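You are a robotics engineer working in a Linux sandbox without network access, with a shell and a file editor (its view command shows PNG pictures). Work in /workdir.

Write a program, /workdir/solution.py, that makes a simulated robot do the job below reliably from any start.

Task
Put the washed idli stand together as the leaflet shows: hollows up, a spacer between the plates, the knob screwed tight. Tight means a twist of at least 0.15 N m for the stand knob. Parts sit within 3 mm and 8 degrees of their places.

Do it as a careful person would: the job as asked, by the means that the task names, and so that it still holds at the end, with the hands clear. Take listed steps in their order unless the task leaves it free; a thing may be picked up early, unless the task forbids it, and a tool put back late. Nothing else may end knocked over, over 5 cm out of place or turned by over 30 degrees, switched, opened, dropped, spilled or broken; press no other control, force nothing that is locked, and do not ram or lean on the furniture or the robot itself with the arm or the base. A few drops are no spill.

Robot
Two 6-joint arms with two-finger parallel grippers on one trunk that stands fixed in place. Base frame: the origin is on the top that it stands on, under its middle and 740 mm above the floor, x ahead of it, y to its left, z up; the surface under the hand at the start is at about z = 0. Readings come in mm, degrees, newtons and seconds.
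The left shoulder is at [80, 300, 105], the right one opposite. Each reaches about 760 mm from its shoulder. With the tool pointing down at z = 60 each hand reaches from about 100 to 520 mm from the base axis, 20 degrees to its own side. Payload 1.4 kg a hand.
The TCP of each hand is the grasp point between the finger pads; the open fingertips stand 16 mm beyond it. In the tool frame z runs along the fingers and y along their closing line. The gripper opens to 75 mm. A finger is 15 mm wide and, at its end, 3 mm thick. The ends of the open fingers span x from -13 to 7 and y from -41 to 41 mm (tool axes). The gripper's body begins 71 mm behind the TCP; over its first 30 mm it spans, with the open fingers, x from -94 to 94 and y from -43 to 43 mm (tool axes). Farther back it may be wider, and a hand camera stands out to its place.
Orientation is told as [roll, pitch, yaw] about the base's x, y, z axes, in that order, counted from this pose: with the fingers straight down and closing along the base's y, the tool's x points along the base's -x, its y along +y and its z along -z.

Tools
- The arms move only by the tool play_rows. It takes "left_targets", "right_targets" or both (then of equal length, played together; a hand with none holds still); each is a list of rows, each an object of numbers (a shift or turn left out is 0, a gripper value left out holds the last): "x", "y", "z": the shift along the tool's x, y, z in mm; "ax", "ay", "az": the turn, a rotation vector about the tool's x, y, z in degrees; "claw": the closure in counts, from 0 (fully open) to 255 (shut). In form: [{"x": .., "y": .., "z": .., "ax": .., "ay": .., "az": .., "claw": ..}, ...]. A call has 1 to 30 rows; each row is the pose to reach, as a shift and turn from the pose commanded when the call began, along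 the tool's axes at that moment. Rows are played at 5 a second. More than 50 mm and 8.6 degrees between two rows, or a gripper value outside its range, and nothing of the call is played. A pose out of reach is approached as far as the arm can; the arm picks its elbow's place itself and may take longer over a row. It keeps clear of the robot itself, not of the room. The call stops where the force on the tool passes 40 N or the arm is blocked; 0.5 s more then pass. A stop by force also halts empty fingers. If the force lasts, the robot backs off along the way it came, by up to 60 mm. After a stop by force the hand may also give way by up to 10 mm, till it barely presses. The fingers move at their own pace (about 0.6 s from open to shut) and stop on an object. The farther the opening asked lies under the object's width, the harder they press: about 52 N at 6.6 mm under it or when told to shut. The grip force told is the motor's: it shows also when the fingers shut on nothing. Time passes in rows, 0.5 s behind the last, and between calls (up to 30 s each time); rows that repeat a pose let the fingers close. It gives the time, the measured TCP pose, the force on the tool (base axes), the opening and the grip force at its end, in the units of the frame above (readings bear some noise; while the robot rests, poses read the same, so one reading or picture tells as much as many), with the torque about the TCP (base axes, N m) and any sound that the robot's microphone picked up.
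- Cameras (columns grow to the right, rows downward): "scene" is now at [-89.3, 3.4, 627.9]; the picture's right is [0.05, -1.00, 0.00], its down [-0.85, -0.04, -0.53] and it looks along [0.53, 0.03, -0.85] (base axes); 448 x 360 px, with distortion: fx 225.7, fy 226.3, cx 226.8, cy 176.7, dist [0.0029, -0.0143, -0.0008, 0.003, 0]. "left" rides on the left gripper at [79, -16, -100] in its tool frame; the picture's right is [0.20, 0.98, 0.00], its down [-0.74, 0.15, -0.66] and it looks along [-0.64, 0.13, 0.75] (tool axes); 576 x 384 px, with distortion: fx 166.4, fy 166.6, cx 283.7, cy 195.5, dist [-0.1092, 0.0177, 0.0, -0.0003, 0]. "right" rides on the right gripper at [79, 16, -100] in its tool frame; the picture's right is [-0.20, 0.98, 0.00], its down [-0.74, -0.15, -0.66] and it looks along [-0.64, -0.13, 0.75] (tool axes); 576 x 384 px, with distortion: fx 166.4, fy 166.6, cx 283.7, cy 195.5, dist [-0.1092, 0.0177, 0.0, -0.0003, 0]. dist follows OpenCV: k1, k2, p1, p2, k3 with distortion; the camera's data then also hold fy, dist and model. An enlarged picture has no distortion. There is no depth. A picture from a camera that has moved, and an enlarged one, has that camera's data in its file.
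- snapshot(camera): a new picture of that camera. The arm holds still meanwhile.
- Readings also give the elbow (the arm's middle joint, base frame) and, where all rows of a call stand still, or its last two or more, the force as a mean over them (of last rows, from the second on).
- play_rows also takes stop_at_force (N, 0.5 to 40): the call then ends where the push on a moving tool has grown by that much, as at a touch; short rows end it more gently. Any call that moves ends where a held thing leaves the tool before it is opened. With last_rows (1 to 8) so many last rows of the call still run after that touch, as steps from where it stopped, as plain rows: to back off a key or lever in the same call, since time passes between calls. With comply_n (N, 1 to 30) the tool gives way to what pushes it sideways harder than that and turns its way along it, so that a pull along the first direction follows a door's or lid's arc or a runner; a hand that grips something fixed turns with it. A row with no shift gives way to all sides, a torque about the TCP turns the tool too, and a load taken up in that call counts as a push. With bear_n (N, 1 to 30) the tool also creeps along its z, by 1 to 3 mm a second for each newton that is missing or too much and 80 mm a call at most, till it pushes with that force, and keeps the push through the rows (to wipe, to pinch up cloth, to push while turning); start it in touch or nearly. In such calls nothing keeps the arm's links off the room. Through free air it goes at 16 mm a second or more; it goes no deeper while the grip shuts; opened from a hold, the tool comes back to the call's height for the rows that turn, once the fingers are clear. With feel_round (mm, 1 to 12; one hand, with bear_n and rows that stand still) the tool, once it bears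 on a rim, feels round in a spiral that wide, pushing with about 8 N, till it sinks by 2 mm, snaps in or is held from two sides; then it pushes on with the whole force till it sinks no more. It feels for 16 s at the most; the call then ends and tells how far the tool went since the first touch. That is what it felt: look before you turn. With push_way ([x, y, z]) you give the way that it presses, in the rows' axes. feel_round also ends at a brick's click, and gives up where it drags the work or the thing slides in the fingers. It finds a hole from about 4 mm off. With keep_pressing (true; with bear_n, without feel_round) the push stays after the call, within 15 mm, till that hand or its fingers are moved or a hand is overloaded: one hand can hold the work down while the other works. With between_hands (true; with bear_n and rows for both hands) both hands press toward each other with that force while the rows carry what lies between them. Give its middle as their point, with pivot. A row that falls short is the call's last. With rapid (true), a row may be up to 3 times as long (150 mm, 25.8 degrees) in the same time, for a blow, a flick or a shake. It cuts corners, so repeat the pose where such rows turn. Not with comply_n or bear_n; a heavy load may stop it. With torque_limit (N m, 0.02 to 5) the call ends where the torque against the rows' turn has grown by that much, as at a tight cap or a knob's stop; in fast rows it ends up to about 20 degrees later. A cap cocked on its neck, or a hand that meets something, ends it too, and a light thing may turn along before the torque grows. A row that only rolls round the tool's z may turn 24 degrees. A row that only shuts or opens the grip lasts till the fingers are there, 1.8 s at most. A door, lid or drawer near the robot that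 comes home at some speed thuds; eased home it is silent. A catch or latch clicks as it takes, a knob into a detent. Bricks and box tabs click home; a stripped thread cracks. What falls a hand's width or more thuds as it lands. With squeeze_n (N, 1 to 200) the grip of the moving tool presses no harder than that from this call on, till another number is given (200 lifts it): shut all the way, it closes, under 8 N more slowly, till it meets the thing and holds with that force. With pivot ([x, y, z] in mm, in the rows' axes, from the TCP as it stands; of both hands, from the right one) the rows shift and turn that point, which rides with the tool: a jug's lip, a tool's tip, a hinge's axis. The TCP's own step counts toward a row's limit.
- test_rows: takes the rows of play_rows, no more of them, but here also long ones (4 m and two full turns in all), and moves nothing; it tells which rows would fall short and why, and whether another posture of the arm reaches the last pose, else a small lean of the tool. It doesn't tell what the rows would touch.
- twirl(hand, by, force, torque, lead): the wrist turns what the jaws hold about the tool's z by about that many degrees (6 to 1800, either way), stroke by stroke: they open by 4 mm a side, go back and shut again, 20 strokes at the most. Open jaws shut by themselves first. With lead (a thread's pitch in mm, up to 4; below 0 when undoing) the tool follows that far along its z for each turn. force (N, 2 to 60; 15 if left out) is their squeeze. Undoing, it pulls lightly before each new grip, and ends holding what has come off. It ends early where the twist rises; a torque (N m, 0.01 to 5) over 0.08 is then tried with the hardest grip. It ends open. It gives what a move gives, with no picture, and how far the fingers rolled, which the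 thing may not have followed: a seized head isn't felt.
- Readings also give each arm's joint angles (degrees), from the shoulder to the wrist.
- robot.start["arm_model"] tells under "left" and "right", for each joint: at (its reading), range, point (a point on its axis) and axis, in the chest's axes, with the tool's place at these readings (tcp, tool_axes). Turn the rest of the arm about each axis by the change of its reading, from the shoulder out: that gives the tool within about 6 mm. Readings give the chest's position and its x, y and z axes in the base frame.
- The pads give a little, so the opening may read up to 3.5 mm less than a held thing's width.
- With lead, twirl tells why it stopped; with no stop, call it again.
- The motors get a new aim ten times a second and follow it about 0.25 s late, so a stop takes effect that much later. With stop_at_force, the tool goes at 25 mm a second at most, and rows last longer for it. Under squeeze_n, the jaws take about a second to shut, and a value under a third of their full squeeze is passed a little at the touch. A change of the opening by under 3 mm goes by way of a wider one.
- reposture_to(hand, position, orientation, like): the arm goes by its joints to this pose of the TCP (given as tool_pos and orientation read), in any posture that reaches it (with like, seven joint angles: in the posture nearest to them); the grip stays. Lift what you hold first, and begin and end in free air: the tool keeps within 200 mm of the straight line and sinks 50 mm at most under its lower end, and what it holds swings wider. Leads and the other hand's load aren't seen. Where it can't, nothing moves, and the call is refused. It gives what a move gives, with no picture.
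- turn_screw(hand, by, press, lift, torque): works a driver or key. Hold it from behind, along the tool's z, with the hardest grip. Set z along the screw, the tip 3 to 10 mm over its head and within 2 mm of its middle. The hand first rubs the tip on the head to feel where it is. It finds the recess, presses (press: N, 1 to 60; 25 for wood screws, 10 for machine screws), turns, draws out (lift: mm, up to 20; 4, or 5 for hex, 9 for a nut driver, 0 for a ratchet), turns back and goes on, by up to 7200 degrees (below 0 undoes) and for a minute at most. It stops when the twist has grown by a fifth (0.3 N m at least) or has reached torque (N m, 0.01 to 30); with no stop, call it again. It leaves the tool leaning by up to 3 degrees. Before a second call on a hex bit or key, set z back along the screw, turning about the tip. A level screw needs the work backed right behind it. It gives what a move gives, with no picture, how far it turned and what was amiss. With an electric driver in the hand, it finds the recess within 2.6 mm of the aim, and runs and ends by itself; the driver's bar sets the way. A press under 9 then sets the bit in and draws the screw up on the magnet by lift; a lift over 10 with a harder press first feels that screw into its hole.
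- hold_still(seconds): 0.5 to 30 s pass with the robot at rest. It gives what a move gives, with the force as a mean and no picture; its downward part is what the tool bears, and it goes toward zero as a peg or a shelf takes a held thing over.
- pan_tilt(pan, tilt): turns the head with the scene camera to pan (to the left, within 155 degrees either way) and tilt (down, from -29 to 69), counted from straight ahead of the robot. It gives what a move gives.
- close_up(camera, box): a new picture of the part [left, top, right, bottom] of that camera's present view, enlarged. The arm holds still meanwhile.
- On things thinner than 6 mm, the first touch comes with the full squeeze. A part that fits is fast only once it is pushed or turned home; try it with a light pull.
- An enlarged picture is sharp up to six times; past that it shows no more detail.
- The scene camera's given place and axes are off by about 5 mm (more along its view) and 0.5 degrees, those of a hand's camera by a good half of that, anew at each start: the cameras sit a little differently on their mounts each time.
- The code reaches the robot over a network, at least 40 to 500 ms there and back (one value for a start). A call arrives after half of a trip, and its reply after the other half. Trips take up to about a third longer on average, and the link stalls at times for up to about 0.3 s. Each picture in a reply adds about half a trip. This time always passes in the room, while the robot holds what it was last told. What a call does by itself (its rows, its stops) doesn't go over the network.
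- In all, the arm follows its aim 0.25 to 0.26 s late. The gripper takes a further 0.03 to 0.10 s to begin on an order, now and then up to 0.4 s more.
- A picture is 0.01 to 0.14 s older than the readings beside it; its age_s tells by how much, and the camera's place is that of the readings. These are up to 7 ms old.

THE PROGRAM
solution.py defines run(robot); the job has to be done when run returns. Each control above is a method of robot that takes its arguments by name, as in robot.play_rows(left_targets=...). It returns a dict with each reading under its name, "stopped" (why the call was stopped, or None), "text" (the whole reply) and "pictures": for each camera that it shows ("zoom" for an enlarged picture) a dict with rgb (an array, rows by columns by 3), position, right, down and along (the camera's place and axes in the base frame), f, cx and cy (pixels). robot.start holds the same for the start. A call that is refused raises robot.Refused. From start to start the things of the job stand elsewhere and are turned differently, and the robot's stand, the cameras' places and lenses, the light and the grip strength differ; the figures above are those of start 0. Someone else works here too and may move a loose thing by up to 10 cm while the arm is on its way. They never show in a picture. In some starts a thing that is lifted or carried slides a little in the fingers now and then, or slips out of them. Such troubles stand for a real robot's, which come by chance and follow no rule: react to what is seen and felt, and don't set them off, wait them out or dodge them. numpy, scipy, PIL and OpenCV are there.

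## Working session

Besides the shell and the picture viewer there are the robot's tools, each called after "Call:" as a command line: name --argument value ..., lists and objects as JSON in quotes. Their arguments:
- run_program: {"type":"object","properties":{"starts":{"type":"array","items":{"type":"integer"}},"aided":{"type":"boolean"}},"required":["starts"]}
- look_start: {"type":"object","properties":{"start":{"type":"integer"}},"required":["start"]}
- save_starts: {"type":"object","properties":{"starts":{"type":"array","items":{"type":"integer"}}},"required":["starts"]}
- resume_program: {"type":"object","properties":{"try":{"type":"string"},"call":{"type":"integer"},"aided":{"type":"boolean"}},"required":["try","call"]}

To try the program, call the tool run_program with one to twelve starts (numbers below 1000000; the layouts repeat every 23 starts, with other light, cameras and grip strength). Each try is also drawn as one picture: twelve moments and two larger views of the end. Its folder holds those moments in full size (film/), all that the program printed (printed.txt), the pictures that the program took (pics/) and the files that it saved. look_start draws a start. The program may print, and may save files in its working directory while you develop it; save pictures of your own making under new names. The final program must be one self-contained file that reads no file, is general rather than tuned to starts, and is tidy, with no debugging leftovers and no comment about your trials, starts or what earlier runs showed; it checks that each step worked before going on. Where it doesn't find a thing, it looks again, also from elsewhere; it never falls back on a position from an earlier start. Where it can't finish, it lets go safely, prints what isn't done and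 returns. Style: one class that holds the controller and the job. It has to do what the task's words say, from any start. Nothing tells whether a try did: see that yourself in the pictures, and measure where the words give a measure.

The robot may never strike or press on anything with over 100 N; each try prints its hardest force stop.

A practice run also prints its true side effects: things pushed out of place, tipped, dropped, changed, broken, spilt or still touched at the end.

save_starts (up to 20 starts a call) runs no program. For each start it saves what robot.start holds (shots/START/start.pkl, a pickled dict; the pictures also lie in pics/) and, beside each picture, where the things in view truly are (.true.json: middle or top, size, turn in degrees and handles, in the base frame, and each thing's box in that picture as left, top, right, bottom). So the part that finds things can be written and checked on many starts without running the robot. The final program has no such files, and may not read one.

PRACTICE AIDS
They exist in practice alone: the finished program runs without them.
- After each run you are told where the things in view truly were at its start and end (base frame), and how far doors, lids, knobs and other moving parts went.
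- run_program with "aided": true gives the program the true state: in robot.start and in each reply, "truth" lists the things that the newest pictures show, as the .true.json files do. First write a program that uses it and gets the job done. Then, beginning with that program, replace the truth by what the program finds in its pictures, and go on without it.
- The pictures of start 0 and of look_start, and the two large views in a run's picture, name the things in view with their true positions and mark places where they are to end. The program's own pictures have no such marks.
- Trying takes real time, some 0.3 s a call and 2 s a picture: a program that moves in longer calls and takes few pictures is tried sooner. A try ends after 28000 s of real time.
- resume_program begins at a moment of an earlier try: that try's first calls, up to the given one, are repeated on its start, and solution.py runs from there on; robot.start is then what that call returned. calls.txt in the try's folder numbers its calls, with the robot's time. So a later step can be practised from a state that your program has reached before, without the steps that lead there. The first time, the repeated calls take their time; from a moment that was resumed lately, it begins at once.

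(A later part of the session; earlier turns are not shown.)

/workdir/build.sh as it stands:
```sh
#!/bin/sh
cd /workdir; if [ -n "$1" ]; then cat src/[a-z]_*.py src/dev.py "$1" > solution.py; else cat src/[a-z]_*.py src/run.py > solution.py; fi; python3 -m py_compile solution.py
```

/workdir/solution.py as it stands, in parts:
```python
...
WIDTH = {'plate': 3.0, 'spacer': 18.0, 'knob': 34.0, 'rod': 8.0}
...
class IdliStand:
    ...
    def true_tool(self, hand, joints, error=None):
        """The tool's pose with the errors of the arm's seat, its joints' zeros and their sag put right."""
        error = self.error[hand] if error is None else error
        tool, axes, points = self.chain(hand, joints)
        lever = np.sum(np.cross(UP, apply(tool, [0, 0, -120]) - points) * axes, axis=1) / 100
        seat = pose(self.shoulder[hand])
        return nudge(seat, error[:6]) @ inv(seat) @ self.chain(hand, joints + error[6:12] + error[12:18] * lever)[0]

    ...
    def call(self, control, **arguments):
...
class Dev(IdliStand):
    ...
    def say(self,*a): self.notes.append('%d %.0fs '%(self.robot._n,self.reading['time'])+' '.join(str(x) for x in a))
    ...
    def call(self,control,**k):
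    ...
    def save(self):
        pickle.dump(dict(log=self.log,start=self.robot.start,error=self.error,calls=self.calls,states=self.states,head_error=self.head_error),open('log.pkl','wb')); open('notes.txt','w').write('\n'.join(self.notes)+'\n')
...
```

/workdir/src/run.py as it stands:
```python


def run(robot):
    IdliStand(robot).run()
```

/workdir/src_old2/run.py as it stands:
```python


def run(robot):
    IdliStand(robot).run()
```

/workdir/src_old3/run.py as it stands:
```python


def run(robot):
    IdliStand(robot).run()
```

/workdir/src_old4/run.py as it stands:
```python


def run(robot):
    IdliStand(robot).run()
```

Call:
run_program --starts '[49,50,51,52,53,86,87,88,89,90,91,92]'

```text
start 49: the program ran to its end; ended at 756 s after 709 calls; force stops 0; side effects: none; picture: runs/028_start49/film.png
truly, at the start (base frame, mm): idli stand foot middle [170.0, -24.0, 65.0], turned 32.0 degrees; idli plate middle [290.0, 215.0, 16.0], turned -90.0 degrees; spacer sleeve middle [38.0, 154.0, 12.0], turned -138.0 degrees; idli plate middle [265.0, -249.0, 16.0], turned -72.0 degrees; spacer sleeve middle [262.0, -551.0, 12.0], turned -169.0 degrees; idli plate middle [450.0, 325.0, 16.0], turned -50.0 degrees; spacer sleeve middle [511.0, 74.0, 12.0], turned 85.0 degrees; idli plate middle [421.0, -364.0, 16.0], turned -32.0 degrees; stand knob middle [450.0, -220.0, 24.0], turned -92.0 degrees; green tray middle [370.0, 270.0, 6.0], turned -90.0 degrees; light green tray middle [343.0, -306.0, 6.0], turned -92.0 degrees; leaflet middle [645.0, -50.0, 133.0], turned -90.0 degrees
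truly, at the end (base frame, mm): idli plate middle [171.0, -22.0, 58.0], turned -162.0 degrees; idli plate middle [172.0, -22.0, 31.0], turned -26.0 degrees; idli plate middle [172.0, -22.0, 112.0], turned -162.0 degrees; spacer sleeve middle [171.0, -22.0, 72.0], turned 37.0 degrees; idli plate middle [171.0, -22.0, 85.0], turned 63.0 degrees; stand knob middle [171.0, -23.0, 133.0], turned -81.0 degrees
The idli stand is put together and its knob is tight.

start 50: the program ran to its end; ended at 806 s after 731 calls; force stops 0; side effects: none; picture: runs/028_start50/film.png
truly, at the start (base frame, mm): idli stand foot middle [362.0, 124.0, 65.0], turned 13.0 degrees; idli plate middle [230.0, 349.0, 16.0], turned -98.0 degrees; spacer sleeve middle [208.0, 163.0, 12.0], turned -128.0 degrees; idli plate middle [240.0, -201.0, 16.0], turned -72.0 degrees; spacer sleeve middle [229.0, -384.0, 16.0], turned -59.0 degrees; idli plate middle [404.0, 436.0, 16.0], turned -58.0 degrees; spacer sleeve middle [510.0, 168.0, 12.0], turned -56.0 degrees; idli plate middle [396.0, -317.0, 16.0], turned -32.0 degrees; stand knob middle [425.0, -173.0, 24.0], turned -92.0 degrees; light green tray middle [318.0, -259.0, 6.0], turned -92.0 degrees; green tray middle [317.0, 393.0, 6.0], turned -98.0 degrees; leaflet middle [645.0, 50.0, 133.0], turned -90.0 degrees
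truly, at the end (base frame, mm): idli stand foot middle [271.0, 91.0, 65.0], turned -7.0 degrees; idli plate middle [271.0, 91.0, 31.0], turned -155.0 degrees; idli plate middle [271.0, 91.0, 58.0], turned -111.0 degrees; idli plate middle [271.0, 91.0, 85.0], turned -156.0 degrees; spacer sleeve middle [271.0, 91.0, 99.0], turned -96.0 degrees; idli plate middle [271.0, 92.0, 112.0], turned -22.0 degrees; stand knob middle [271.0, 91.0, 133.0], turned -122.0 degrees
Trying again: the stand is not where it was.
The idli stand is put together and its knob is tight.

start 51: the program ran to its end; ended at 904 s after 715 calls; force stops 0; side effects: none; picture: runs/028_start51/film.png
truly, at the start (base frame, mm): idli stand foot middle [300.0, -93.0, 65.0], turned -70.0 degrees; idli plate middle [275.0, 255.0, 16.0], turned -92.0 degrees; idli plate middle [253.0, -329.0, 16.0], turned -63.0 degrees; spacer sleeve middle [261.0, -513.0, 16.0], turned 130.0 degrees; idli plate middle [439.0, 360.0, 16.0], turned -52.0 degrees; spacer sleeve middle [360.0, 81.0, 12.0], turned 6.0 degrees; idli plate middle [425.0, -418.0, 16.0], turned -23.0 degrees; stand knob middle [432.0, -271.0, 24.0], turned -83.0 degrees; green tray middle [357.0, 308.0, 6.0], turned -92.0 degrees; light green tray middle [339.0, -374.0, 6.0], turned -83.0 degrees; leaflet middle [645.0, -50.0, 133.0], turned -90.0 degrees
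truly, at the end (base frame, mm): idli plate middle [301.0, -90.0, 85.0], turned -133.0 degrees; idli plate middle [299.0, -91.0, 31.0], turned -42.0 degrees; idli plate middle [301.0, -90.0, 112.0], turned -88.0 degrees; spacer sleeve middle [300.0, -90.0, 99.0], turned -31.0 degrees; idli plate middle [300.0, -91.0, 58.0], turned 3.0 degrees; stand knob middle [300.0, -91.0, 133.0], turned -100.0 degrees
The idli stand is put together and its knob is tight.

start 52: the program ran to its end; ended at 1048 s after 712 calls; force stops 0; side effects: none; picture: runs/028_start52/film.png
truly, at the start (base frame, mm): idli stand foot middle [395.0, -74.0, 65.0], turned 87.0 degrees; idli plate middle [237.0, 196.0, 16.0], turned -92.0 degrees; idli plate middle [260.0, -351.0, 16.0], turned -76.0 degrees; spacer sleeve middle [302.0, -176.0, 12.0], turned 52.0 degrees; idli plate middle [400.0, 300.0, 16.0], turned -52.0 degrees; spacer sleeve middle [458.0, 41.0, 12.0], turned 134.0 degrees; idli plate middle [408.0, -477.0, 16.0], turned -36.0 degrees; stand knob middle [446.0, -335.0, 24.0], turned -96.0 degrees; green tray middle [319.0, 248.0, 6.0], turned -92.0 degrees; light green tray middle [334.0, -414.0, 6.0], turned -96.0 degrees; leaflet middle [645.0, -75.0, 133.0], turned -91.0 degrees
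truly, at the end (base frame, mm): idli stand foot middle [391.0, -74.0, 65.0], turned 72.0 degrees; idli plate middle [391.0, -74.0, 58.0], turned -97.0 degrees; idli plate middle [391.0, -74.0, 31.0], turned -52.0 degrees; idli plate middle [391.0, -74.0, 85.0], turned -143.0 degrees; spacer sleeve middle [391.0, -74.0, 45.0], turned 108.0 degrees; idli plate middle [391.0, -73.0, 112.0], turned -8.0 degrees; stand knob middle [391.0, -74.0, 133.0], turned -110.0 degrees
Trying again: the plate is no longer where it was.
The idli stand is put together and its knob is tight.

start 53: the program ran to its end; ended at 720 s after 658 calls; force stops 0; side effects: none; picture: runs/028_start53/film.png
truly, at the start (base frame, mm): idli stand foot middle [366.0, -127.0, 65.0], turned 126.0 degrees; idli plate middle [258.0, 252.0, 16.0], turned -94.0 degrees; spacer sleeve middle [207.0, 364.0, 16.0], turned -100.0 degrees; idli plate middle [226.0, -338.0, 16.0], turned -69.0 degrees; spacer sleeve middle [196.0, -524.0, 16.0], turned -28.0 degrees; idli plate middle [426.0, 350.0, 16.0], turned -54.0 degrees; spacer sleeve middle [244.0, 75.0, 12.0], turned -83.0 degrees; idli plate middle [388.0, -446.0, 16.0], turned -29.0 degrees; stand knob middle [409.0, -300.0, 24.0], turned -89.0 degrees; green tray middle [342.0, 301.0, 6.0], turned -94.0 degrees; light green tray middle [307.0, -392.0, 6.0], turned -89.0 degrees; leaflet middle [645.0, -50.0, 133.0], turned -90.0 degrees
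truly, at the end (base frame, mm): idli plate middle [365.0, -126.0, 85.0], turned -136.0 degrees; idli plate middle [365.0, -126.0, 31.0], turned -46.0 degrees; idli plate middle [365.0, -126.0, 112.0], turned -91.0 degrees; idli plate middle [365.0, -126.0, 58.0], turned -1.0 degrees; stand knob middle [365.0, -127.0, 133.0], turned -110.0 degrees
The idli stand is put together and its knob is tight.

start 86: the program ran to its end; ended at 812 s after 722 calls; force stops 0; side effects: none; picture: runs/028_start86/film.png
truly, at the start (base frame, mm): idli stand foot middle [155.0, -50.0, 65.0], turned -146.0 degrees; idli plate middle [240.0, 215.0, 16.0], turned -90.0 degrees; spacer sleeve middle [372.0, 186.0, 16.0], turned 19.0 degrees; idli plate middle [240.0, -315.0, 16.0], turned -70.0 degrees; spacer sleeve middle [92.0, -501.0, 12.0], turned -44.0 degrees; idli plate middle [400.0, 325.0, 16.0], turned -50.0 degrees; spacer sleeve middle [249.0, 361.0, 16.0], turned -71.0 degrees; idli plate middle [400.0, -425.0, 16.0], turned -30.0 degrees; stand knob middle [424.0, -280.0, 24.0], turned -90.0 degrees; green tray middle [320.0, 270.0, 6.0], turned -90.0 degrees; light green tray middle [320.0, -370.0, 6.0], turned -90.0 degrees; leaflet middle [603.0, -68.0, 133.0], turned -90.0 degrees
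truly, at the end (base frame, mm): idli plate middle [152.0, -54.0, 31.0], turned -129.0 degrees; spacer sleeve middle [152.0, -54.0, 45.0], turned -47.0 degrees; idli plate middle [152.0, -54.0, 58.0], turned 5.0 degrees; idli plate middle [153.0, -54.0, 112.0], turned -175.0 degrees; spacer sleeve middle [152.0, -54.0, 72.0], turned 158.0 degrees; idli plate middle [152.0, -54.0, 85.0], turned 50.0 degrees; stand knob middle [152.0, -53.0, 133.0], turned -81.0 degrees
Trying again: the plate is no longer where it was.
The idli stand is put together and its knob is tight.

start 87: the program ran to its end; ended at 850 s after 675 calls; force stops 0; side effects: none; picture: runs/028_start87/film.png
truly, at the start (base frame, mm): idli stand foot middle [307.0, 131.0, 65.0], turned 88.0 degrees; idli plate middle [282.0, 321.0, 16.0], turned -92.0 degrees; spacer sleeve middle [383.0, 575.0, 12.0], turned -151.0 degrees; idli plate middle [243.0, -181.0, 16.0], turned -63.0 degrees; spacer sleeve middle [228.0, -488.0, 12.0], turned 3.0 degrees; idli plate middle [447.0, 424.0, 16.0], turned -52.0 degrees; spacer sleeve middle [459.0, 83.0, 12.0], turned -167.0 degrees; idli plate middle [415.0, -271.0, 16.0], turned -23.0 degrees; stand knob middle [421.0, -124.0, 24.0], turned -83.0 degrees; green tray middle [364.0, 372.0, 6.0], turned -92.0 degrees; light green tray middle [329.0, -226.0, 6.0], turned -83.0 degrees; leaflet middle [650.0, 39.0, 133.0], turned -90.0 degrees
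truly, at the end (base frame, mm): idli stand foot middle [310.0, 132.0, 65.0], turned 79.0 degrees; idli plate middle [310.0, 132.0, 31.0], turned -149.0 degrees; spacer sleeve middle [311.0, 132.0, 72.0], turned 138.0 degrees; idli plate middle [310.0, 132.0, 58.0], turned -14.0 degrees; idli plate middle [310.0, 132.0, 85.0], turned -60.0 degrees; spacer sleeve middle [310.0, 133.0, 45.0], turned 176.0 degrees; idli plate middle [311.0, 133.0, 112.0], turned -15.0 degrees; stand knob middle [310.0, 132.0, 133.0], turned -109.0 degrees
The idli stand is put together and its knob is tight.

start 88: the program ran to its end; ended at 908 s after 758 calls; force stops 0; side effects: none; picture: runs/028_start88/film.png
truly, at the start (base frame, mm): idli stand foot middle [403.0, -57.0, 65.0], turned -170.0 degrees; idli plate middle [290.0, 215.0, 16.0], turned -90.0 degrees; spacer sleeve middle [322.0, 484.0, 12.0], turned -107.0 degrees; idli plate middle [290.0, -315.0, 16.0], turned -70.0 degrees; spacer sleeve middle [133.0, -490.0, 12.0], turned 71.0 degrees; idli plate middle [472.0, 323.0, 17.0], turned -83.0 degrees; spacer sleeve middle [407.0, 72.0, 12.0], turned 114.0 degrees; idli plate middle [450.0, -425.0, 16.0], turned -30.0 degrees; stand knob middle [473.0, -261.0, 24.0], turned 125.0 degrees; green tray middle [370.0, 270.0, 6.0], turned -90.0 degrees; light green tray middle [370.0, -370.0, 6.0], turned -90.0 degrees; leaflet middle [645.0, -50.0, 133.0], turned -90.0 degrees
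truly, at the end (base frame, mm): idli stand foot middle [404.0, -55.0, 65.0], turned -179.0 degrees; idli plate middle [404.0, -54.0, 58.0], turned -85.0 degrees; spacer sleeve middle [405.0, -55.0, 99.0], turned 142.0 degrees; idli plate middle [404.0, -54.0, 31.0], turned -39.0 degrees; idli plate middle [404.0, -55.0, 112.0], turned -176.0 degrees; spacer sleeve middle [404.0, -55.0, 45.0], turned 92.0 degrees; idli plate middle [404.0, -55.0, 85.0], turned 50.0 degrees; stand knob middle [404.0, -55.0, 133.0], turned 98.0 degrees
Trying again: the plate is no longer where it was.
Trying again: the left arm was stopped on its way: stopped in row 10 (left hand): the held thing left the tool; the commanded pose is now the measured one.
The idli stand is put together and its knob is tight.

start 89: the program ran to its end; ended at 898 s after 732 calls; force stops 0; side effects: none; picture: runs/028_start89/film.png
truly, at the start (base frame, mm): idli stand foot middle [276.0, 134.0, 65.0], turned 179.0 degrees; idli plate middle [290.0, 315.0, 16.0], turned -90.0 degrees; spacer sleeve middle [197.0, 551.0, 12.0], turned 106.0 degrees; idli plate middle [268.0, -216.0, 16.0], turned -74.0 degrees; idli plate middle [450.0, 425.0, 16.0], turned -50.0 degrees; spacer sleeve middle [377.0, 179.0, 12.0], turned -28.0 degrees; idli plate middle [420.0, -337.0, 16.0], turned -34.0 degrees; stand knob middle [454.0, -195.0, 24.0], turned -94.0 degrees; light green tray middle [344.0, -277.0, 6.0], turned -94.0 degrees; green tray middle [370.0, 370.0, 6.0], turned -90.0 degrees; leaflet middle [645.0, 50.0, 133.0], turned -90.0 degrees
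truly, at the end (base frame, mm): idli stand foot middle [276.0, 137.0, 65.0], turned 171.0 degrees; idli plate middle [276.0, 137.0, 31.0], turned -139.0 degrees; idli plate middle [276.0, 137.0, 85.0], turned -50.0 degrees; idli plate middle [276.0, 137.0, 58.0], turned -94.0 degrees; spacer sleeve middle [276.0, 136.0, 72.0], turned -71.0 degrees; idli plate middle [276.0, 137.0, 112.0], turned -5.0 degrees; stand knob middle [276.0, 137.0, 133.0], turned -65.0 degrees
The idli stand is put together and its knob is tight.

start 90: the program ran to its end; ended at 1000 s after 706 calls; force stops 0; side effects: none; picture: runs/028_start90/film.png
truly, at the start (base frame, mm): idli stand foot middle [447.0, -85.0, 65.0], turned -176.0 degrees; idli plate middle [278.0, 281.0, 16.0], turned -80.0 degrees; spacer sleeve middle [407.0, 124.0, 12.0], turned 126.0 degrees; idli plate middle [290.0, -265.0, 16.0], turned -70.0 degrees; spacer sleeve middle [249.0, -513.0, 12.0], turned 167.0 degrees; idli plate middle [416.0, 418.0, 16.0], turned -40.0 degrees; idli plate middle [450.0, -375.0, 16.0], turned -30.0 degrees; stand knob middle [474.0, -230.0, 24.0], turned -90.0 degrees; light green tray middle [370.0, -320.0, 6.0], turned -90.0 degrees; green tray middle [347.0, 350.0, 6.0], turned -80.0 degrees; leaflet middle [645.0, 0.0, 133.0], turned -90.0 degrees
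truly, at the end (base frame, mm): idli stand foot middle [446.0, -84.0, 65.0], turned 179.0 degrees; idli plate middle [447.0, -83.0, 85.0], turned -136.0 degrees; spacer sleeve middle [446.0, -84.0, 72.0], turned 96.0 degrees; idli plate middle [446.0, -83.0, 31.0], turned -45.0 degrees; idli plate middle [447.0, -83.0, 112.0], turned -91.0 degrees; idli plate middle [446.0, -83.0, 58.0], turned 0.0 degrees; stand knob middle [446.0, -84.0, 133.0], turned -120.0 degrees
The idli stand is put together and its knob is tight.

start 91: the program ran to its end; ended at 1004 s after 709 calls; force stops 0; side effects: none; picture: runs/028_start91/film.png
truly, at the start (base frame, mm): idli stand foot middle [216.0, -81.0, 65.0], turned 83.0 degrees; idli plate middle [240.0, 156.0, 16.0], turned -90.0 degrees; spacer sleeve middle [355.0, 262.0, 16.0], turned 140.0 degrees; idli plate middle [241.0, -399.0, 16.0], turned -68.0 degrees; spacer sleeve middle [327.0, -629.0, 12.0], turned -85.0 degrees; idli plate middle [466.0, 256.0, 17.0], turned -88.0 degrees; spacer sleeve middle [377.0, 80.0, 16.0], turned -106.0 degrees; idli plate middle [404.0, -505.0, 16.0], turned -28.0 degrees; stand knob middle [424.0, -359.0, 24.0], turned -88.0 degrees; green tray middle [320.0, 212.0, 6.0], turned -90.0 degrees; light green tray middle [322.0, -452.0, 6.0], turned -88.0 degrees; leaflet middle [636.0, -260.0, 133.0], turned -89.0 degrees
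truly, at the end (base frame, mm): idli plate middle [213.0, -83.0, 31.0], turned -117.0 degrees; spacer sleeve middle [213.0, -83.0, 72.0], turned 79.0 degrees; idli plate middle [212.0, -82.0, 58.0], turned 17.0 degrees; idli plate middle [212.0, -83.0, 85.0], turned -118.0 degrees; spacer sleeve middle [213.0, -83.0, 45.0], turned -110.0 degrees; idli plate middle [212.0, -82.0, 112.0], turned 17.0 degrees; stand knob middle [213.0, -83.0, 133.0], turned -95.0 degrees
The idli stand is put together and its knob is tight.

start 92: the program ran to its end; ended at 703 s after 652 calls; force stops 0; side effects: none; picture: runs/028_start92/film.png
truly, at the start (base frame, mm): idli stand foot middle [442.0, 57.0, 65.0], turned 14.0 degrees; idli plate middle [267.0, 335.0, 16.0], turned -95.0 degrees; idli plate middle [227.0, -221.0, 16.0], turned -62.0 degrees; spacer sleeve middle [330.0, -467.0, 12.0], turned -88.0 degrees; idli plate middle [435.0, 431.0, 16.0], turned -55.0 degrees; spacer sleeve middle [291.0, 447.0, 16.0], turned 28.0 degrees; idli plate middle [401.0, -306.0, 16.0], turned -22.0 degrees; stand knob middle [382.0, -145.0, 24.0], turned 138.0 degrees; light green tray middle [314.0, -264.0, 6.0], turned -82.0 degrees; green tray middle [351.0, 383.0, 6.0], turned -95.0 degrees; leaflet middle [646.0, 55.0, 133.0], turned -89.0 degrees
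truly, at the end (base frame, mm): idli stand foot middle [443.0, 60.0, 65.0], turned 4.0 degrees; idli plate middle [443.0, 60.0, 31.0], turned -131.0 degrees; idli plate middle [444.0, 60.0, 58.0], turned -86.0 degrees; idli plate middle [444.0, 60.0, 112.0], turned -87.0 degrees; spacer sleeve middle [443.0, 60.0, 45.0], turned -61.0 degrees; idli plate middle [444.0, 60.0, 85.0], turned 49.0 degrees; stand knob middle [443.0, 60.0, 133.0], turned 101.0 degrees
The idli stand is put together and its knob is tight.
```

```bash
cd /workdir && grep "= tighten" runs/028_*/notes.txt | sed 's/runs.028_//; s/.notes.txt//' | tr '\n' ';'; echo; grep -n -B12 -A42 "held thing left" runs/028_start88/notes.txt | cut -c1-200 | head -90
```

```text
start49:705 750s   = tighten (0.42 True);start50:727 800s   = tighten (0.31 True);start51:711 897s   = tighten (0.44 True);start52:708 1041s   = tighten (0.36 True);start53:654 715s   = tighten (0.51 True);start86:718 806s   = tighten (0.51 True);start87:671 844s   = tighten (0.33 True);start88:754 902s   = tighten (0.38 True);start89:728 892s   = tighten (0.39 True);start90:702 993s   = tighten (0.40 True);start91:705 997s   = tighten (0.45 True);start92:648 698s   = tighten (0.53 True);
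130-418 439s     see spacer left held [407.5 -59.4 143.1] -> [-0.2 -0.6  0.   0.1  0.3  0. ] q0.56
131-421 442s     see plate left  [406.7 -58.7  85.2] -> [ 0.6  0.7  0.   0.1 -0.   0.1] 
132-422 442s     see spacer left held [405.  -58.1 149.7] -> [ 0.6  0.6 -0.5  0.1  0.  -0. ] q0.72
133-431 451s     see spacer left held [406.7 -57.6 130.3] -> [ 3.2 -1.7 -1.2 -0.9  0.4  0. ] q0.51
134-431 451s lower left spacer [407.3 -58.   97.2]/0
135-440 465s add plate
136-441 465s     see plate scene  [407.3 -58.   85.2] -> [-0.2 -0.7  1.2 -0.1 -0.2  0. ] 
137-443 465s pick left plate [474.6 321.4  18. ]/1 [-41.9  65.9  18.3]/150
138-447 473s     see plate left  [474.6 321.4  18. ] -> [-0.3  1.7 -0.2  0.1  0.   0.2] 
139-452 478s     see plate left  [474.3 323.1  17.8] -> [-0.1 -1.6 -0.   0.   0.  -0.2] 
140-455 481s     see plate scene held [467.3 321.9  41.9] -> [-4.6 -3.  -0.4  0.2  0.6 -3.1] 
141-455 481s approach left plate
142:459 485s   STOP play_rows stopped in row 10 (left hand): the held thing left the tool; the commanded pose is now the measured one
143:459 485s !! approach the left arm was stopped on its way: stopped in row 10 (left hand): the held thing left the tool; the commanded pose is now the measured one
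144-459 485s let_go
145-463 491s plate_seated
146-464 491s     see plate scene  [407.1 -58.7 113.4] -> [  0.   -0.  -27.    0.    0.1  45. ] 
147-464 491s   = plate_seated False
148-464 491s survey
149-482 491s     see knob scene  [ 477.8 -263.4   23.5] -> [ 0.  -0.  -0.1 -0.  -0.  -0. ] q0.94
150-482 491s   = [406.4 -58.8   0.6] {'plate': '([498.1 266.   21.6]/4)', 'spacer': '()', 'knob': '([ 477.9 -263.4   23.4]/0)'} ['[ 232.  -647.5    0. ]/0', '[215.3 542.9   0. ]/0', '[ 546.5 -330.4   
151-482 491s search
152-482 491s   = [406.4 -58.8   0.6] {'plate': '([498.1 266.   21.6]/4)', 'spacer': '()', 'knob': '([ 477.9 -263.4   23.4]/0)'} ['[ 232.  -647.5    0. ]/0', '[215.3 542.9   0. ]/0', '[ 546.5 -330.4   
153-482 491s add plate
154-483 491s     see plate scene  [406.4 -58.8  87.3] -> [-0.  0.  0.  0.  0.  0.] 
155-485 491s pick left plate [498.1 266.   21.6]/4 [-41.9  65.9  18.3]/150
156-489 510s     see plate left  [498.1 266.   21.6] -> [ 0.3  1.1 -0.8  0.1  0.1  0.1] 
157-494 515s     see plate left  [498.3 267.1  20.8] -> [ 0.  -1.4  0.4 -0.6  0.1 -0.2] 
158-497 518s     see plate scene held [491.  265.4  45. ] -> [-4.3  1.6 -1.2  1.   0.2 -2.9] 
159-497 518s approach left plate
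160-502 523s     see plate left  [406.4 -58.8  87.3] -> None 
161-503 523s     see plate scene  [406.4 -58.8  87.3] -> None 
162-507 529s     see plate scene  [406.4 -58.8  87.3] -> [-0. -0. -0.  0. -0. -0.] 
163-508 529s     see plate scene held [299.3 295.  101.2] -> [-0.5 -0.  -1.4  0.   0.8 -0.3] 
164-512 534s     see plate left  [406.4 -58.8  87.3] -> None 
165-513 534s     see plate scene  [406.4 -58.8  87.3] -> [ 0.1 -0.  -0.1 -0.   0.  -0. ] 
166-513 534s   = approach [406.4 -58.8 114.3]/0
167-513 534s thread left plate [406.4 -58.8 114.3]/0
168-514 534s     see plate scene held [412.1 -53.8 161.4] -> [ 0.7 -0.1  0.6  0.  -0.3  0. ] 
169-517 538s     see plate scene held [405.9 -59.4 142. ] -> [-1.3 -1.   0.2  0.1  0.2 -0.1] 
170-526 547s     see plate scene held [406.1 -59.1 126.4] -> [ 0.6  0.5 -0.4 -0.  -0.1 -0. ] 
171-526 547s lower left plate [406.4 -58.8 114.3]/0
172-528 548s     see plate scene held [405.9 -58.5 119.2] -> [ 0.6  0.2 -0.8 -0.1  0.   0. ] 
173-533 556s plate_seated
174-534 556s     see plate scene  [406.4 -58.8 114.3] -> [ 1.   0.  -0.9 -0.   0.1 -0.4] 
175-534 556s   = plate_seated True
176-534 556s add knob
177-535 556s     see plate scene  [407.4 -58.8 113.4] -> [-0.  0.  0. -0. -0.  0.] 
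178-537 556s pick right knob [ 477.9 -263.4   23.4]/0 [-2.   0.  17.9]/158
179-541 564s     see knob right  [ 477.9 -263.4   23.4] -> [ 0.5  1.2 -0.1 -0.  -0.   0. ] q0.75
180-546 569s     see knob right  [ 478.3 -262.2   23.3] -> [ 0.2 -0.3  0.1 -0.  -0.   0. ] q0.72
181-549 572s     see knob right held [ 477.3 -263.4   52.2] -> [ 0.1  1.2 -0.1 -0.4 -0.7  0.1] q0.62
182-549 572s approach right knob
183-554 577s     see plate right  [407.4 -58.8 113.4] -> [-1.  -0.4  0.3 -0.1  0.   0. ] 
184-554 577s   = approach [407.4 -58.8 140.5]/0
185-554 577s thread right knob [407.4 -58.8 140.5]/0
```

View /workdir/runs/028_start88/film.png

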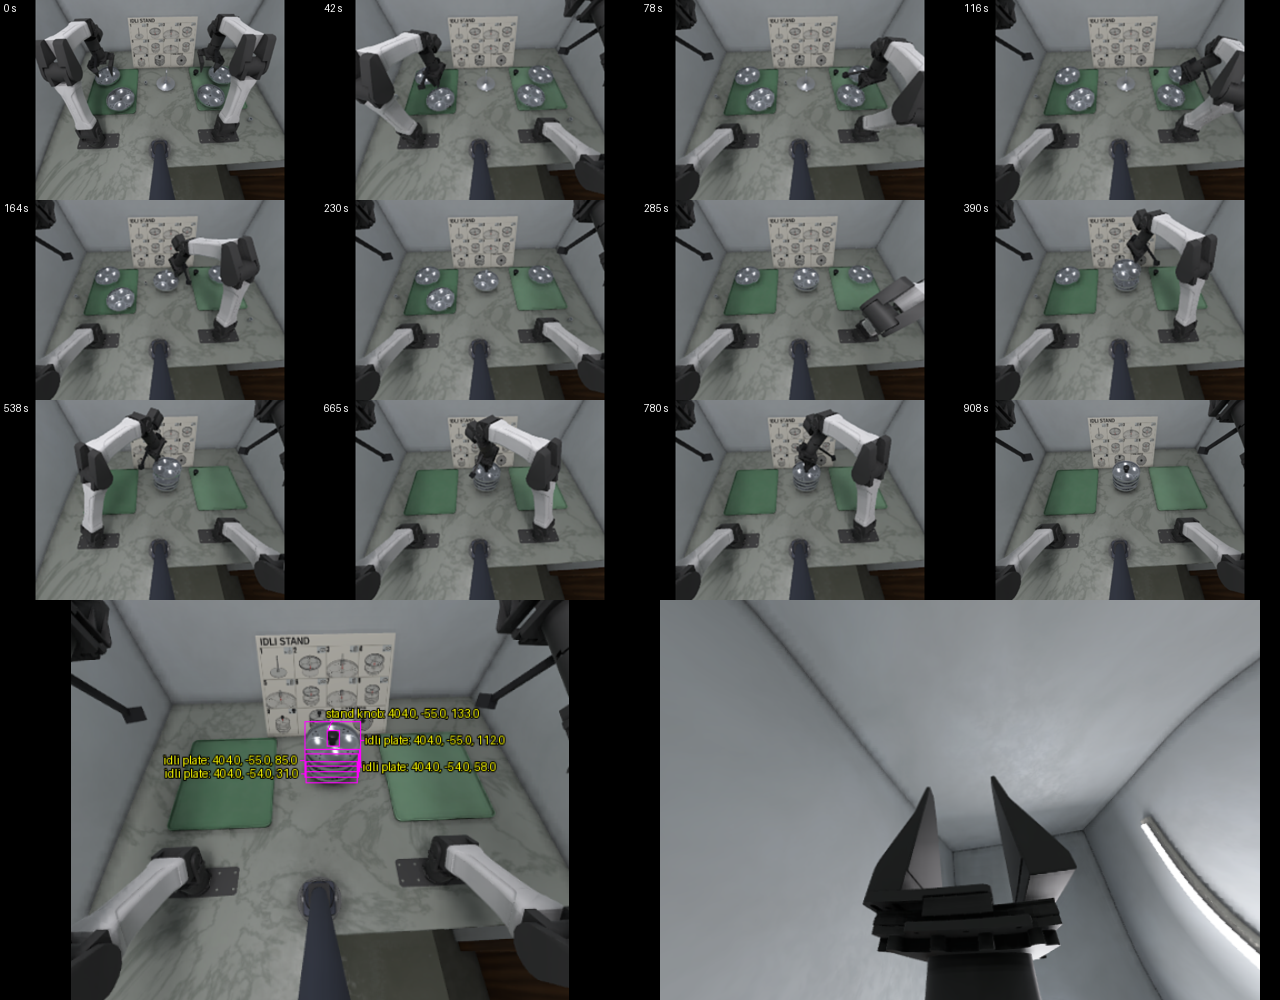

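```bash
cd /workdir && cp solution.py good_dbg_028.py && cat > dropdbg.py <<'EOF'
class Drop(Dev):
    armed=False; done=False
    def approach(s,hand,kind):
        s.armed = not s.done and len(s.stack)==s.which
        return super().approach(hand,kind)
    def play(s,hand,postures,since=None,**o):
        if s.armed and s.held[hand] is not None:
            s.armed=False; s.done=True
            i=max(2,int(len(postures)*s.part)); i=min(i,27)
            rows=s.rows(hand,postures[:i+2])[hand+'_targets']
            for r in rows[i-1:]: r['claw']=int(round(255*(1-(WIDTH[s.held[hand][0]]+4)/75)))
            s.say('DROP',s.held[hand][0],'at',(s.true_tool(hand,postures[min(i,len(postures)-1)])@s.held[hand][1])[:3,3])
            print('DROP',s.held[hand][0],(s.true_tool(hand,postures[min(i,len(postures)-1)])@s.held[hand][1])[:3,3])
            s.call('play_rows',**{hand+'_targets':rows+[rows[-1]]*2})
            return 'slip'
        return super().play(hand,postures,since,**o)
    def add(s,kind):
        super().add(kind)
        if s.done: s.tight=True; s.home=None
def run(robot):
    s=Drop(robot)
    rng=np.random.default_rng(int(robot.start['pictures']['scene']['rgb'].sum())+SALT)
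    s.which=rng.choice(WHICH); s.part=rng.uniform(.15,.9)
    try: s.run()
    except Exception: s.say(traceback.format_exc()); raise
    finally: s.save()
SALT=0; WHICH=[7,7,7,1,3,5]
EOF
./build.sh dropdbg.py
```

```text
(no output)
```

Call:
run_program --starts '[49,50,51,53,87,89,90,92]'

```text
start 49: the program ran to its end; ended at 486 s after 507 calls; force stops 0; side effects: none; picture: runs/029_start49/film.png
truly, at the start (base frame, mm): idli stand foot middle [170.0, -24.0, 65.0], turned 32.0 degrees; idli plate middle [290.0, 215.0, 16.0], turned -90.0 degrees; spacer sleeve middle [38.0, 154.0, 12.0], turned -138.0 degrees; idli plate middle [265.0, -249.0, 16.0], turned -72.0 degrees; spacer sleeve middle [262.0, -551.0, 12.0], turned -169.0 degrees; idli plate middle [450.0, 325.0, 16.0], turned -50.0 degrees; spacer sleeve middle [511.0, 74.0, 12.0], turned 85.0 degrees; idli plate middle [421.0, -364.0, 16.0], turned -32.0 degrees; stand knob middle [450.0, -220.0, 24.0], turned -92.0 degrees; green tray middle [370.0, 270.0, 6.0], turned -90.0 degrees; light green tray middle [343.0, -306.0, 6.0], turned -92.0 degrees; leaflet middle [645.0, -50.0, 133.0], turned -90.0 degrees
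truly, at the end (base frame, mm): idli stand foot middle [172.0, -23.0, 65.0], turned 33.0 degrees; idli plate middle [173.0, -24.0, 58.0], turned -155.0 degrees; idli plate middle [173.0, -24.0, 31.0], turned -20.0 degrees; spacer sleeve middle [173.0, -24.0, 99.0], turned -93.0 degrees; idli plate middle [450.0, 325.0, 16.0], turned -50.0 degrees; spacer sleeve middle [173.0, -24.0, 72.0], turned 44.0 degrees; idli plate middle [173.0, -24.0, 85.0], turned 70.0 degrees; stand knob middle [450.0, -220.0, 24.0], turned -92.0 degrees
DROP spacer [241.6 -60.9 150. ]
Trying again: the right arm was stopped on its way: slip.
The idli stand is put together and its knob is tight.

start 50: the program ran to its end; ended at 1791 s after 1355 calls; force stops 0; side effects: none; picture: runs/029_start50/film.png
truly, at the start (base frame, mm): idli stand foot middle [362.0, 124.0, 65.0], turned 13.0 degrees; idli plate middle [230.0, 349.0, 16.0], turned -98.0 degrees; spacer sleeve middle [208.0, 163.0, 12.0], turned -128.0 degrees; idli plate middle [240.0, -201.0, 16.0], turned -72.0 degrees; spacer sleeve middle [229.0, -384.0, 16.0], turned -59.0 degrees; idli plate middle [404.0, 436.0, 16.0], turned -58.0 degrees; spacer sleeve middle [510.0, 168.0, 12.0], turned -56.0 degrees; idli plate middle [396.0, -317.0, 16.0], turned -32.0 degrees; stand knob middle [425.0, -173.0, 24.0], turned -92.0 degrees; light green tray middle [318.0, -259.0, 6.0], turned -92.0 degrees; green tray middle [317.0, 393.0, 6.0], turned -98.0 degrees; leaflet middle [645.0, 50.0, 133.0], turned -90.0 degrees
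truly, at the end (base frame, mm): idli stand foot middle [251.0, 75.0, 65.0], turned 11.0 degrees; idli plate middle [252.0, 75.0, 31.0], turned -122.0 degrees; spacer sleeve middle [251.0, 75.0, 99.0], turned -124.0 degrees; idli plate middle [252.0, 75.0, 85.0], turned -32.0 degrees; idli plate middle [252.0, 75.0, 58.0], turned -77.0 degrees; spacer sleeve middle [251.0, 75.0, 72.0], turned -51.0 degrees; idli plate middle [251.0, 76.0, 112.0], turned 13.0 degrees
DROP knob [367.8 111.1 165.6]
Trying again: the left arm was stopped on its way: slip.
Trying again: no knob is found within reach.
Trying again: no knob is found within reach.
Trying again: no knob is found within reach.
Trying again: no knob is found within reach.
Trying again: no knob is found within reach.
Trying again: no knob is found within reach.
Not done, as no knob is found within reach. Still to do: put on a knob, tighten the knob, carry the stand back.

start 51: the program ran to its end; ended at 501 s after 461 calls; force stops 0; side effects: none; picture: runs/029_start51/film.png
truly, at the start (base frame, mm): idli stand foot middle [300.0, -93.0, 65.0], turned -70.0 degrees; idli plate middle [275.0, 255.0, 16.0], turned -92.0 degrees; idli plate middle [253.0, -329.0, 16.0], turned -63.0 degrees; spacer sleeve middle [261.0, -513.0, 16.0], turned 130.0 degrees; idli plate middle [439.0, 360.0, 16.0], turned -52.0 degrees; spacer sleeve middle [360.0, 81.0, 12.0], turned 6.0 degrees; idli plate middle [425.0, -418.0, 16.0], turned -23.0 degrees; stand knob middle [432.0, -271.0, 24.0], turned -83.0 degrees; green tray middle [357.0, 308.0, 6.0], turned -92.0 degrees; light green tray middle [339.0, -374.0, 6.0], turned -83.0 degrees; leaflet middle [645.0, -50.0, 133.0], turned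 -90.0 degrees
truly, at the end (base frame, mm): idli stand foot middle [300.0, -93.0, 65.0], turned -70.0 degrees; idli plate middle [301.0, -93.0, 85.0], turned -120.0 degrees; idli plate middle [301.0, -92.0, 31.0], turned -30.0 degrees; idli plate middle [439.0, 360.0, 16.0], turned -52.0 degrees; spacer sleeve middle [300.0, -92.0, 99.0], turned -19.0 degrees; idli plate middle [301.0, -93.0, 58.0], turned 15.0 degrees; stand knob middle [432.0, -271.0, 24.0], turned -83.0 degrees
DROP spacer [361.   63.2 107.6]
Trying again: the left arm was stopped on its way: slip.
The idli stand is put together and its knob is tight.

start 53: the program ran to its end; ended at 452 s after 490 calls; force stops 0; side effects: none; picture: runs/029_start53/film.png
truly, at the start (base frame, mm): idli stand foot middle [366.0, -127.0, 65.0], turned 126.0 degrees; idli plate middle [258.0, 252.0, 16.0], turned -94.0 degrees; spacer sleeve middle [207.0, 364.0, 16.0], turned -100.0 degrees; idli plate middle [226.0, -338.0, 16.0], turned -69.0 degrees; spacer sleeve middle [196.0, -524.0, 16.0], turned -28.0 degrees; idli plate middle [426.0, 350.0, 16.0], turned -54.0 degrees; spacer sleeve middle [244.0, 75.0, 12.0], turned -83.0 degrees; idli plate middle [388.0, -446.0, 16.0], turned -29.0 degrees; stand knob middle [409.0, -300.0, 24.0], turned -89.0 degrees; green tray middle [342.0, 301.0, 6.0], turned -94.0 degrees; light green tray middle [307.0, -392.0, 6.0], turned -89.0 degrees; leaflet middle [645.0, -50.0, 133.0], turned -90.0 degrees
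truly, at the end (base frame, mm): idli stand foot middle [368.0, -128.0, 65.0], turned 126.0 degrees; idli plate middle [258.0, 253.0, 16.0], turned -94.0 degrees; spacer sleeve middle [303.0, 250.0, 15.0], turned 165.0 degrees; idli plate middle [369.0, -127.0, 31.0], turned -39.0 degrees; idli plate middle [426.0, 350.0, 16.0], turned -54.0 degrees; spacer sleeve middle [369.0, -128.0, 72.0], turned -128.0 degrees; idli plate middle [369.0, -127.0, 58.0], turned 6.0 degrees; stand knob middle [409.0, -300.0, 24.0], turned -89.0 degrees
DROP spacer [352.8 213.4 145.5]
Trying again: the left arm was stopped on its way: slip.
The idli stand is put together and its knob is tight.

start 87: the program ran to its end; ended at 632 s after 613 calls; force stops 0; side effects: none; picture: runs/029_start87/film.png
truly, at the start (base frame, mm): idli stand foot middle [307.0, 131.0, 65.0], turned 88.0 degrees; idli plate middle [282.0, 321.0, 16.0], turned -92.0 degrees; spacer sleeve middle [383.0, 575.0, 12.0], turned -151.0 degrees; idli plate middle [243.0, -181.0, 16.0], turned -63.0 degrees; spacer sleeve middle [228.0, -488.0, 12.0], turned 3.0 degrees; idli plate middle [447.0, 424.0, 16.0], turned -52.0 degrees; spacer sleeve middle [459.0, 83.0, 12.0], turned -167.0 degrees; idli plate middle [415.0, -271.0, 16.0], turned -23.0 degrees; stand knob middle [421.0, -124.0, 24.0], turned -83.0 degrees; green tray middle [364.0, 372.0, 6.0], turned -92.0 degrees; light green tray middle [329.0, -226.0, 6.0], turned -83.0 degrees; leaflet middle [650.0, 39.0, 133.0], turned -90.0 degrees
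truly, at the end (base frame, mm): idli stand foot middle [308.0, 132.0, 65.0], turned 88.0 degrees; idli plate middle [308.0, 133.0, 31.0], turned -140.0 degrees; spacer sleeve middle [308.0, 132.0, 72.0], turned 148.0 degrees; idli plate middle [308.0, 132.0, 58.0], turned -5.0 degrees; idli plate middle [308.0, 132.0, 85.0], turned -50.0 degrees; spacer sleeve middle [307.0, 132.0, 45.0], turned 154.0 degrees; idli plate middle [308.0, 132.0, 112.0], turned -5.0 degrees; stand knob middle [308.0, 132.0, 141.0], turned -43.0 degrees
Trying again: the spacer is no longer where it was.
Trying again: the right arm was stopped on its way: stopped in row 9 (right hand): the held thing left the tool; the commanded pose is now the measured one.
DROP knob [418.6 -93.9 107. ]
Trying again: the right arm was stopped on its way: slip.
The idli stand is put together and its knob is tight.

start 89: the program ran to its end; ended at 359 s after 322 calls; force stops 0; side effects: none; picture: runs/029_start89/film.png
truly, at the start (base frame, mm): idli stand foot middle [276.0, 134.0, 65.0], turned 179.0 degrees; idli plate middle [290.0, 315.0, 16.0], turned -90.0 degrees; spacer sleeve middle [197.0, 551.0, 12.0], turned 106.0 degrees; idli plate middle [268.0, -216.0, 16.0], turned -74.0 degrees; idli plate middle [450.0, 425.0, 16.0], turned -50.0 degrees; spacer sleeve middle [377.0, 179.0, 12.0], turned -28.0 degrees; idli plate middle [420.0, -337.0, 16.0], turned -34.0 degrees; stand knob middle [454.0, -195.0, 24.0], turned -94.0 degrees; light green tray middle [344.0, -277.0, 6.0], turned -94.0 degrees; green tray middle [370.0, 370.0, 6.0], turned -90.0 degrees; leaflet middle [645.0, 50.0, 133.0], turned -90.0 degrees
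truly, at the end (base frame, mm): idli stand foot middle [277.0, 134.0, 65.0], turned 179.0 degrees; idli plate middle [278.0, 135.0, 31.0], turned -130.0 degrees; spacer sleeve middle [197.0, 551.0, 12.0], turned 106.0 degrees; idli plate middle [268.0, -216.0, 16.0], turned -74.0 degrees; spacer sleeve middle [136.0, -102.0, 12.0], turned 132.0 degrees; idli plate middle [450.0, 425.0, 16.0], turned -50.0 degrees; spacer sleeve middle [277.0, 135.0, 45.0], turned 18.0 degrees; idli plate middle [420.0, -337.0, 16.0], turned -34.0 degrees; stand knob middle [454.0, -195.0, 24.0], turned -94.0 degrees
DROP spacer [347.3  14.5 171.3]
Trying again: the right arm was stopped on its way: slip.
The idli stand is put together and its knob is tight.

start 90: the program ran to its end; ended at 699 s after 572 calls; force stops 0; side effects: none; picture: runs/029_start90/film.png
truly, at the start (base frame, mm): idli stand foot middle [447.0, -85.0, 65.0], turned -176.0 degrees; idli plate middle [278.0, 281.0, 16.0], turned -80.0 degrees; spacer sleeve middle [407.0, 124.0, 12.0], turned 126.0 degrees; idli plate middle [290.0, -265.0, 16.0], turned -70.0 degrees; spacer sleeve middle [249.0, -513.0, 12.0], turned 167.0 degrees; idli plate middle [416.0, 418.0, 16.0], turned -40.0 degrees; idli plate middle [450.0, -375.0, 16.0], turned -30.0 degrees; stand knob middle [474.0, -230.0, 24.0], turned -90.0 degrees; light green tray middle [370.0, -320.0, 6.0], turned -90.0 degrees; green tray middle [347.0, 350.0, 6.0], turned -80.0 degrees; leaflet middle [645.0, 0.0, 133.0], turned -90.0 degrees
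truly, at the end (base frame, mm): idli stand foot middle [447.0, -86.0, 65.0], turned -177.0 degrees; idli plate middle [447.0, -87.0, 85.0], turned -131.0 degrees; spacer sleeve middle [446.0, -86.0, 72.0], turned 101.0 degrees; idli plate middle [446.0, -87.0, 31.0], turned -41.0 degrees; idli plate middle [447.0, -87.0, 112.0], turned -86.0 degrees; idli plate middle [446.0, -86.0, 58.0], turned 4.0 degrees; stand knob middle [447.0, -86.0, 141.0], turned -69.0 degrees
DROP knob [ 471.1 -155.8  174.3]
Trying again: the right arm was stopped on its way: slip.
The idli stand is put together and its knob is tight.

start 92: the program ran to its end; ended at 634 s after 801 calls; force stops 0; side effects: none; picture: runs/029_start92/film.png
truly, at the start (base frame, mm): idli stand foot middle [442.0, 57.0, 65.0], turned 14.0 degrees; idli plate middle [267.0, 335.0, 16.0], turned -95.0 degrees; idli plate middle [227.0, -221.0, 16.0], turned -62.0 degrees; spacer sleeve middle [330.0, -467.0, 12.0], turned -88.0 degrees; idli plate middle [435.0, 431.0, 16.0], turned -55.0 degrees; spacer sleeve middle [291.0, 447.0, 16.0], turned 28.0 degrees; idli plate middle [401.0, -306.0, 16.0], turned -22.0 degrees; stand knob middle [382.0, -145.0, 24.0], turned 138.0 degrees; light green tray middle [314.0, -264.0, 6.0], turned -82.0 degrees; green tray middle [351.0, 383.0, 6.0], turned -95.0 degrees; leaflet middle [646.0, 55.0, 133.0], turned -89.0 degrees
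truly, at the end (base frame, mm): idli stand foot middle [442.0, 57.0, 65.0], turned 14.0 degrees; idli plate middle [442.0, 57.0, 31.0], turned -120.0 degrees; idli plate middle [441.0, 56.0, 58.0], turned -75.0 degrees; idli plate middle [443.0, 57.0, 85.0], turned -120.0 degrees; spacer sleeve middle [442.0, 56.0, 45.0], turned -48.0 degrees; idli plate middle [443.0, 57.0, 112.0], turned 15.0 degrees; stand knob middle [526.0, -174.0, 15.0], turned -67.0 degrees
Trying again: the spacer is no longer where it was.
Trying again: the right arm was stopped on its way: stopped in row 8 (right hand): the held thing left the tool; the commanded pose is now the measured one.
Trying again: the plate cannot be made out in the fingers.
DROP knob [438.8  24.4 171.3]
Trying again: the left arm was stopped on its way: slip.
Trying again: the knob is no longer where it was.
Trying again: the knob is no longer where it was.
Trying again: the knob is no longer where it was.
Trying again: the knob is no longer where it was.
Trying again: the knob is no longer where it was.
Trying again: the knob is no longer where it was.
Not done, as the knob is no longer where it was. Still to do: put on a knob, tighten the knob.
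```

```bash
cd /workdir; for s in 87 92; do grep -B7 -A1 "STOP.*held thing left" runs/029_start$s/notes.txt | cut -c1-170; echo; done; sed -n '/DROP/,$p' runs/029_start92/notes.txt | cut -c1-190 | head -42
```

```text
430 455s add plate
431 455s     see plate scene  [302.5 135.2  88.3] -> [ 1.  -2.6 -1.5 -0.3 -0.1 -0.1] 
433 455s pick right plate [ 410.2 -269.8   17.5]/0 [ 47.6 -61.9  18.3]/150
437 464s     see plate right  [ 410.2 -269.8   17.5] -> [-0.4 -0.9  0.2  0.   0.1 -0.2] 
443 470s     see plate right  [ 409.7 -270.7   17.7] -> [-0.6  1.3  0.   0.  -0.   0.2] 
446 473s     see plate scene held [ 405.  -269.9   44.9] -> [-1.8 -3.3 -1.5 -0.6 -0.4  3.4] 
446 473s approach right plate
451 478s   STOP play_rows stopped in row 9 (right hand): the held thing left the tool; the commanded pose is now the measured one
451 478s !! approach the right arm was stopped on its way: stopped in row 9 (right hand): the held thing left the tool; the commanded pose is now the measured one

326 284s add plate
327 284s     see plate scene  [439.1  60.4  61.3] -> [-2.   2.1 -1.7  0.2  0.2 -0. ] 
329 284s pick right plate [ 398.9 -300.6   17.5]/0 [ 57.6 -52.7  18.3]/150
333 292s     see plate right  [ 398.9 -300.6   17.5] -> [-0.4 -1.2  0.2  0.   0.1 -0. ] 
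341 298s     see plate right  [ 398.5 -301.8   17.7] -> [ 0.1  1.2  0.6 -0.  -0.1  0.1] 
344 300s     see plate scene held [ 398.2 -301.7   46.2] -> [ 7.1  2.1 -1.7  0.1 -0.  -5.9] 
344 300s approach right plate
349 303s   STOP play_rows stopped in row 8 (right hand): the held thing left the tool; the commanded pose is now the measured one
349 303s !! approach the right arm was stopped on its way: stopped in row 8 (right hand): the held thing left the tool; the commanded pose is now the measured one

595 499s DROP knob at [438.8  24.4 171.3]
596 503s   SND ['heard: thud']
596 503s !! approach the left arm was stopped on its way: slip
596 503s let_go
600 508s survey
617 508s     see knob scene  [ 508.5 -167.6   19.5] -> [-0.9 -0.9 -0.   0.  -0.   0. ] q0.58
617 508s   = [438.4  63.3  -0.2] {'plate': '()', 'spacer': '()', 'knob': '([ 507.6 -168.5   19.5]/0)'} ['[ 196.7 -540.8    0. ]/0', '[178.3 650.6   0. ]/0']
617 508s knob_slack
618 508s     see plate scene  [438.4  63.3 113.5] -> [-0. -0.  0.  0.  0.  0.] 
619 508s     see knob scene  [438.4  63.3 136.8] -> None q0.07
619 508s search
619 508s   = [438.4  63.3  -0.2] {'plate': '()', 'spacer': '()', 'knob': '([ 507.6 -168.5   19.5]/0)'} ['[ 196.7 -540.8    0. ]/0', '[178.3 650.6   0. ]/0']
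619 508s add knob
620 508s     see plate scene  [438.4  63.3 113.5] -> [ 0.  0. -0.  0. -0.  0.] 
621 508s pick right knob [ 507.6 -168.5   19.5]/0 [-4.3 -0.8 17. ]/142
625 520s     see knob right  [ 507.6 -168.5   19.5] -> None q0.20
625 520s !! pick the knob is no longer where it was
625 520s let_go
629 527s survey
646 527s     see knob scene  [ 508.5 -167.6   19.5] -> [-1. -1. -0.  0. -0.  0.] q0.58
646 527s   = [438.4  63.3  -0.2] {'plate': '()', 'spacer': '()', 'knob': '([ 507.6 -168.5   19.5]/0)'} ['[ 188.7 -540.9    0. ]/0', '[178.3 650.6   0. ]/0']
646 527s knob_slack
647 527s     see plate scene  [438.4  63.3 113.5] -> [-0.  0.  0. -0. -0.  0.] 
648 527s     see knob scene  [438.4  63.3 136.8] -> None q0.06
648 527s search
648 527s   = [438.4  63.3  -0.2] {'plate': '()', 'spacer': '()', 'knob': '([ 507.6 -168.5   19.5]/0)'} ['[ 188.7 -540.9    0. ]/0', '[178.3 650.6   0. ]/0']
648 527s add knob
649 527s     see plate scene  [438.4  63.3 113.5] -> [-0. -0.  0.  0.  0. -0.] 
650 527s pick right knob [ 507.6 -168.5   19.5]/0 [-3.3 -2.8 17. ]/142
654 537s     see knob right  [ 507.6 -168.5   19.5] -> None q0.17
654 537s !! pick the knob is no longer where it was
654 537s let_go
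658 543s survey
675 543s     see knob scene  [ 508.5 -167.6   19.5] -> [-0.9 -1.  -0.   0.  -0.   0. ] q0.58
675 543s   = [438.4  63.3  -0.2] {'plate': '()', 'spacer': '()', 'knob': '([ 507.6 -168.5   19.5]/0)'} ['[ 184.7 -540.9    0. ]/0', '[178.3 650.6   0. ]/0']
675 543s knob_slack
676 543s     see plate scene  [438.4  63.3 113.5] -> [-0. -0.  0.  0.  0.  0.] 
677 543s     see knob scene  [438.4  63.3 136.8] -> None q0.07
677 543s search
677 543s   = [438.4  63.3  -0.2] {'plate': '()', 'spacer': '()', 'knob': '([ 507.6 -168.5   19.5]/0)'} ['[ 184.7 -540.9    0. ]/0', '[178.3 650.6   0. ]/0']
677 543s add knob
678 543s     see plate scene  [438.4  63.3 113.5] -> [-0. -0.  0.  0.  0.  0.] 
```

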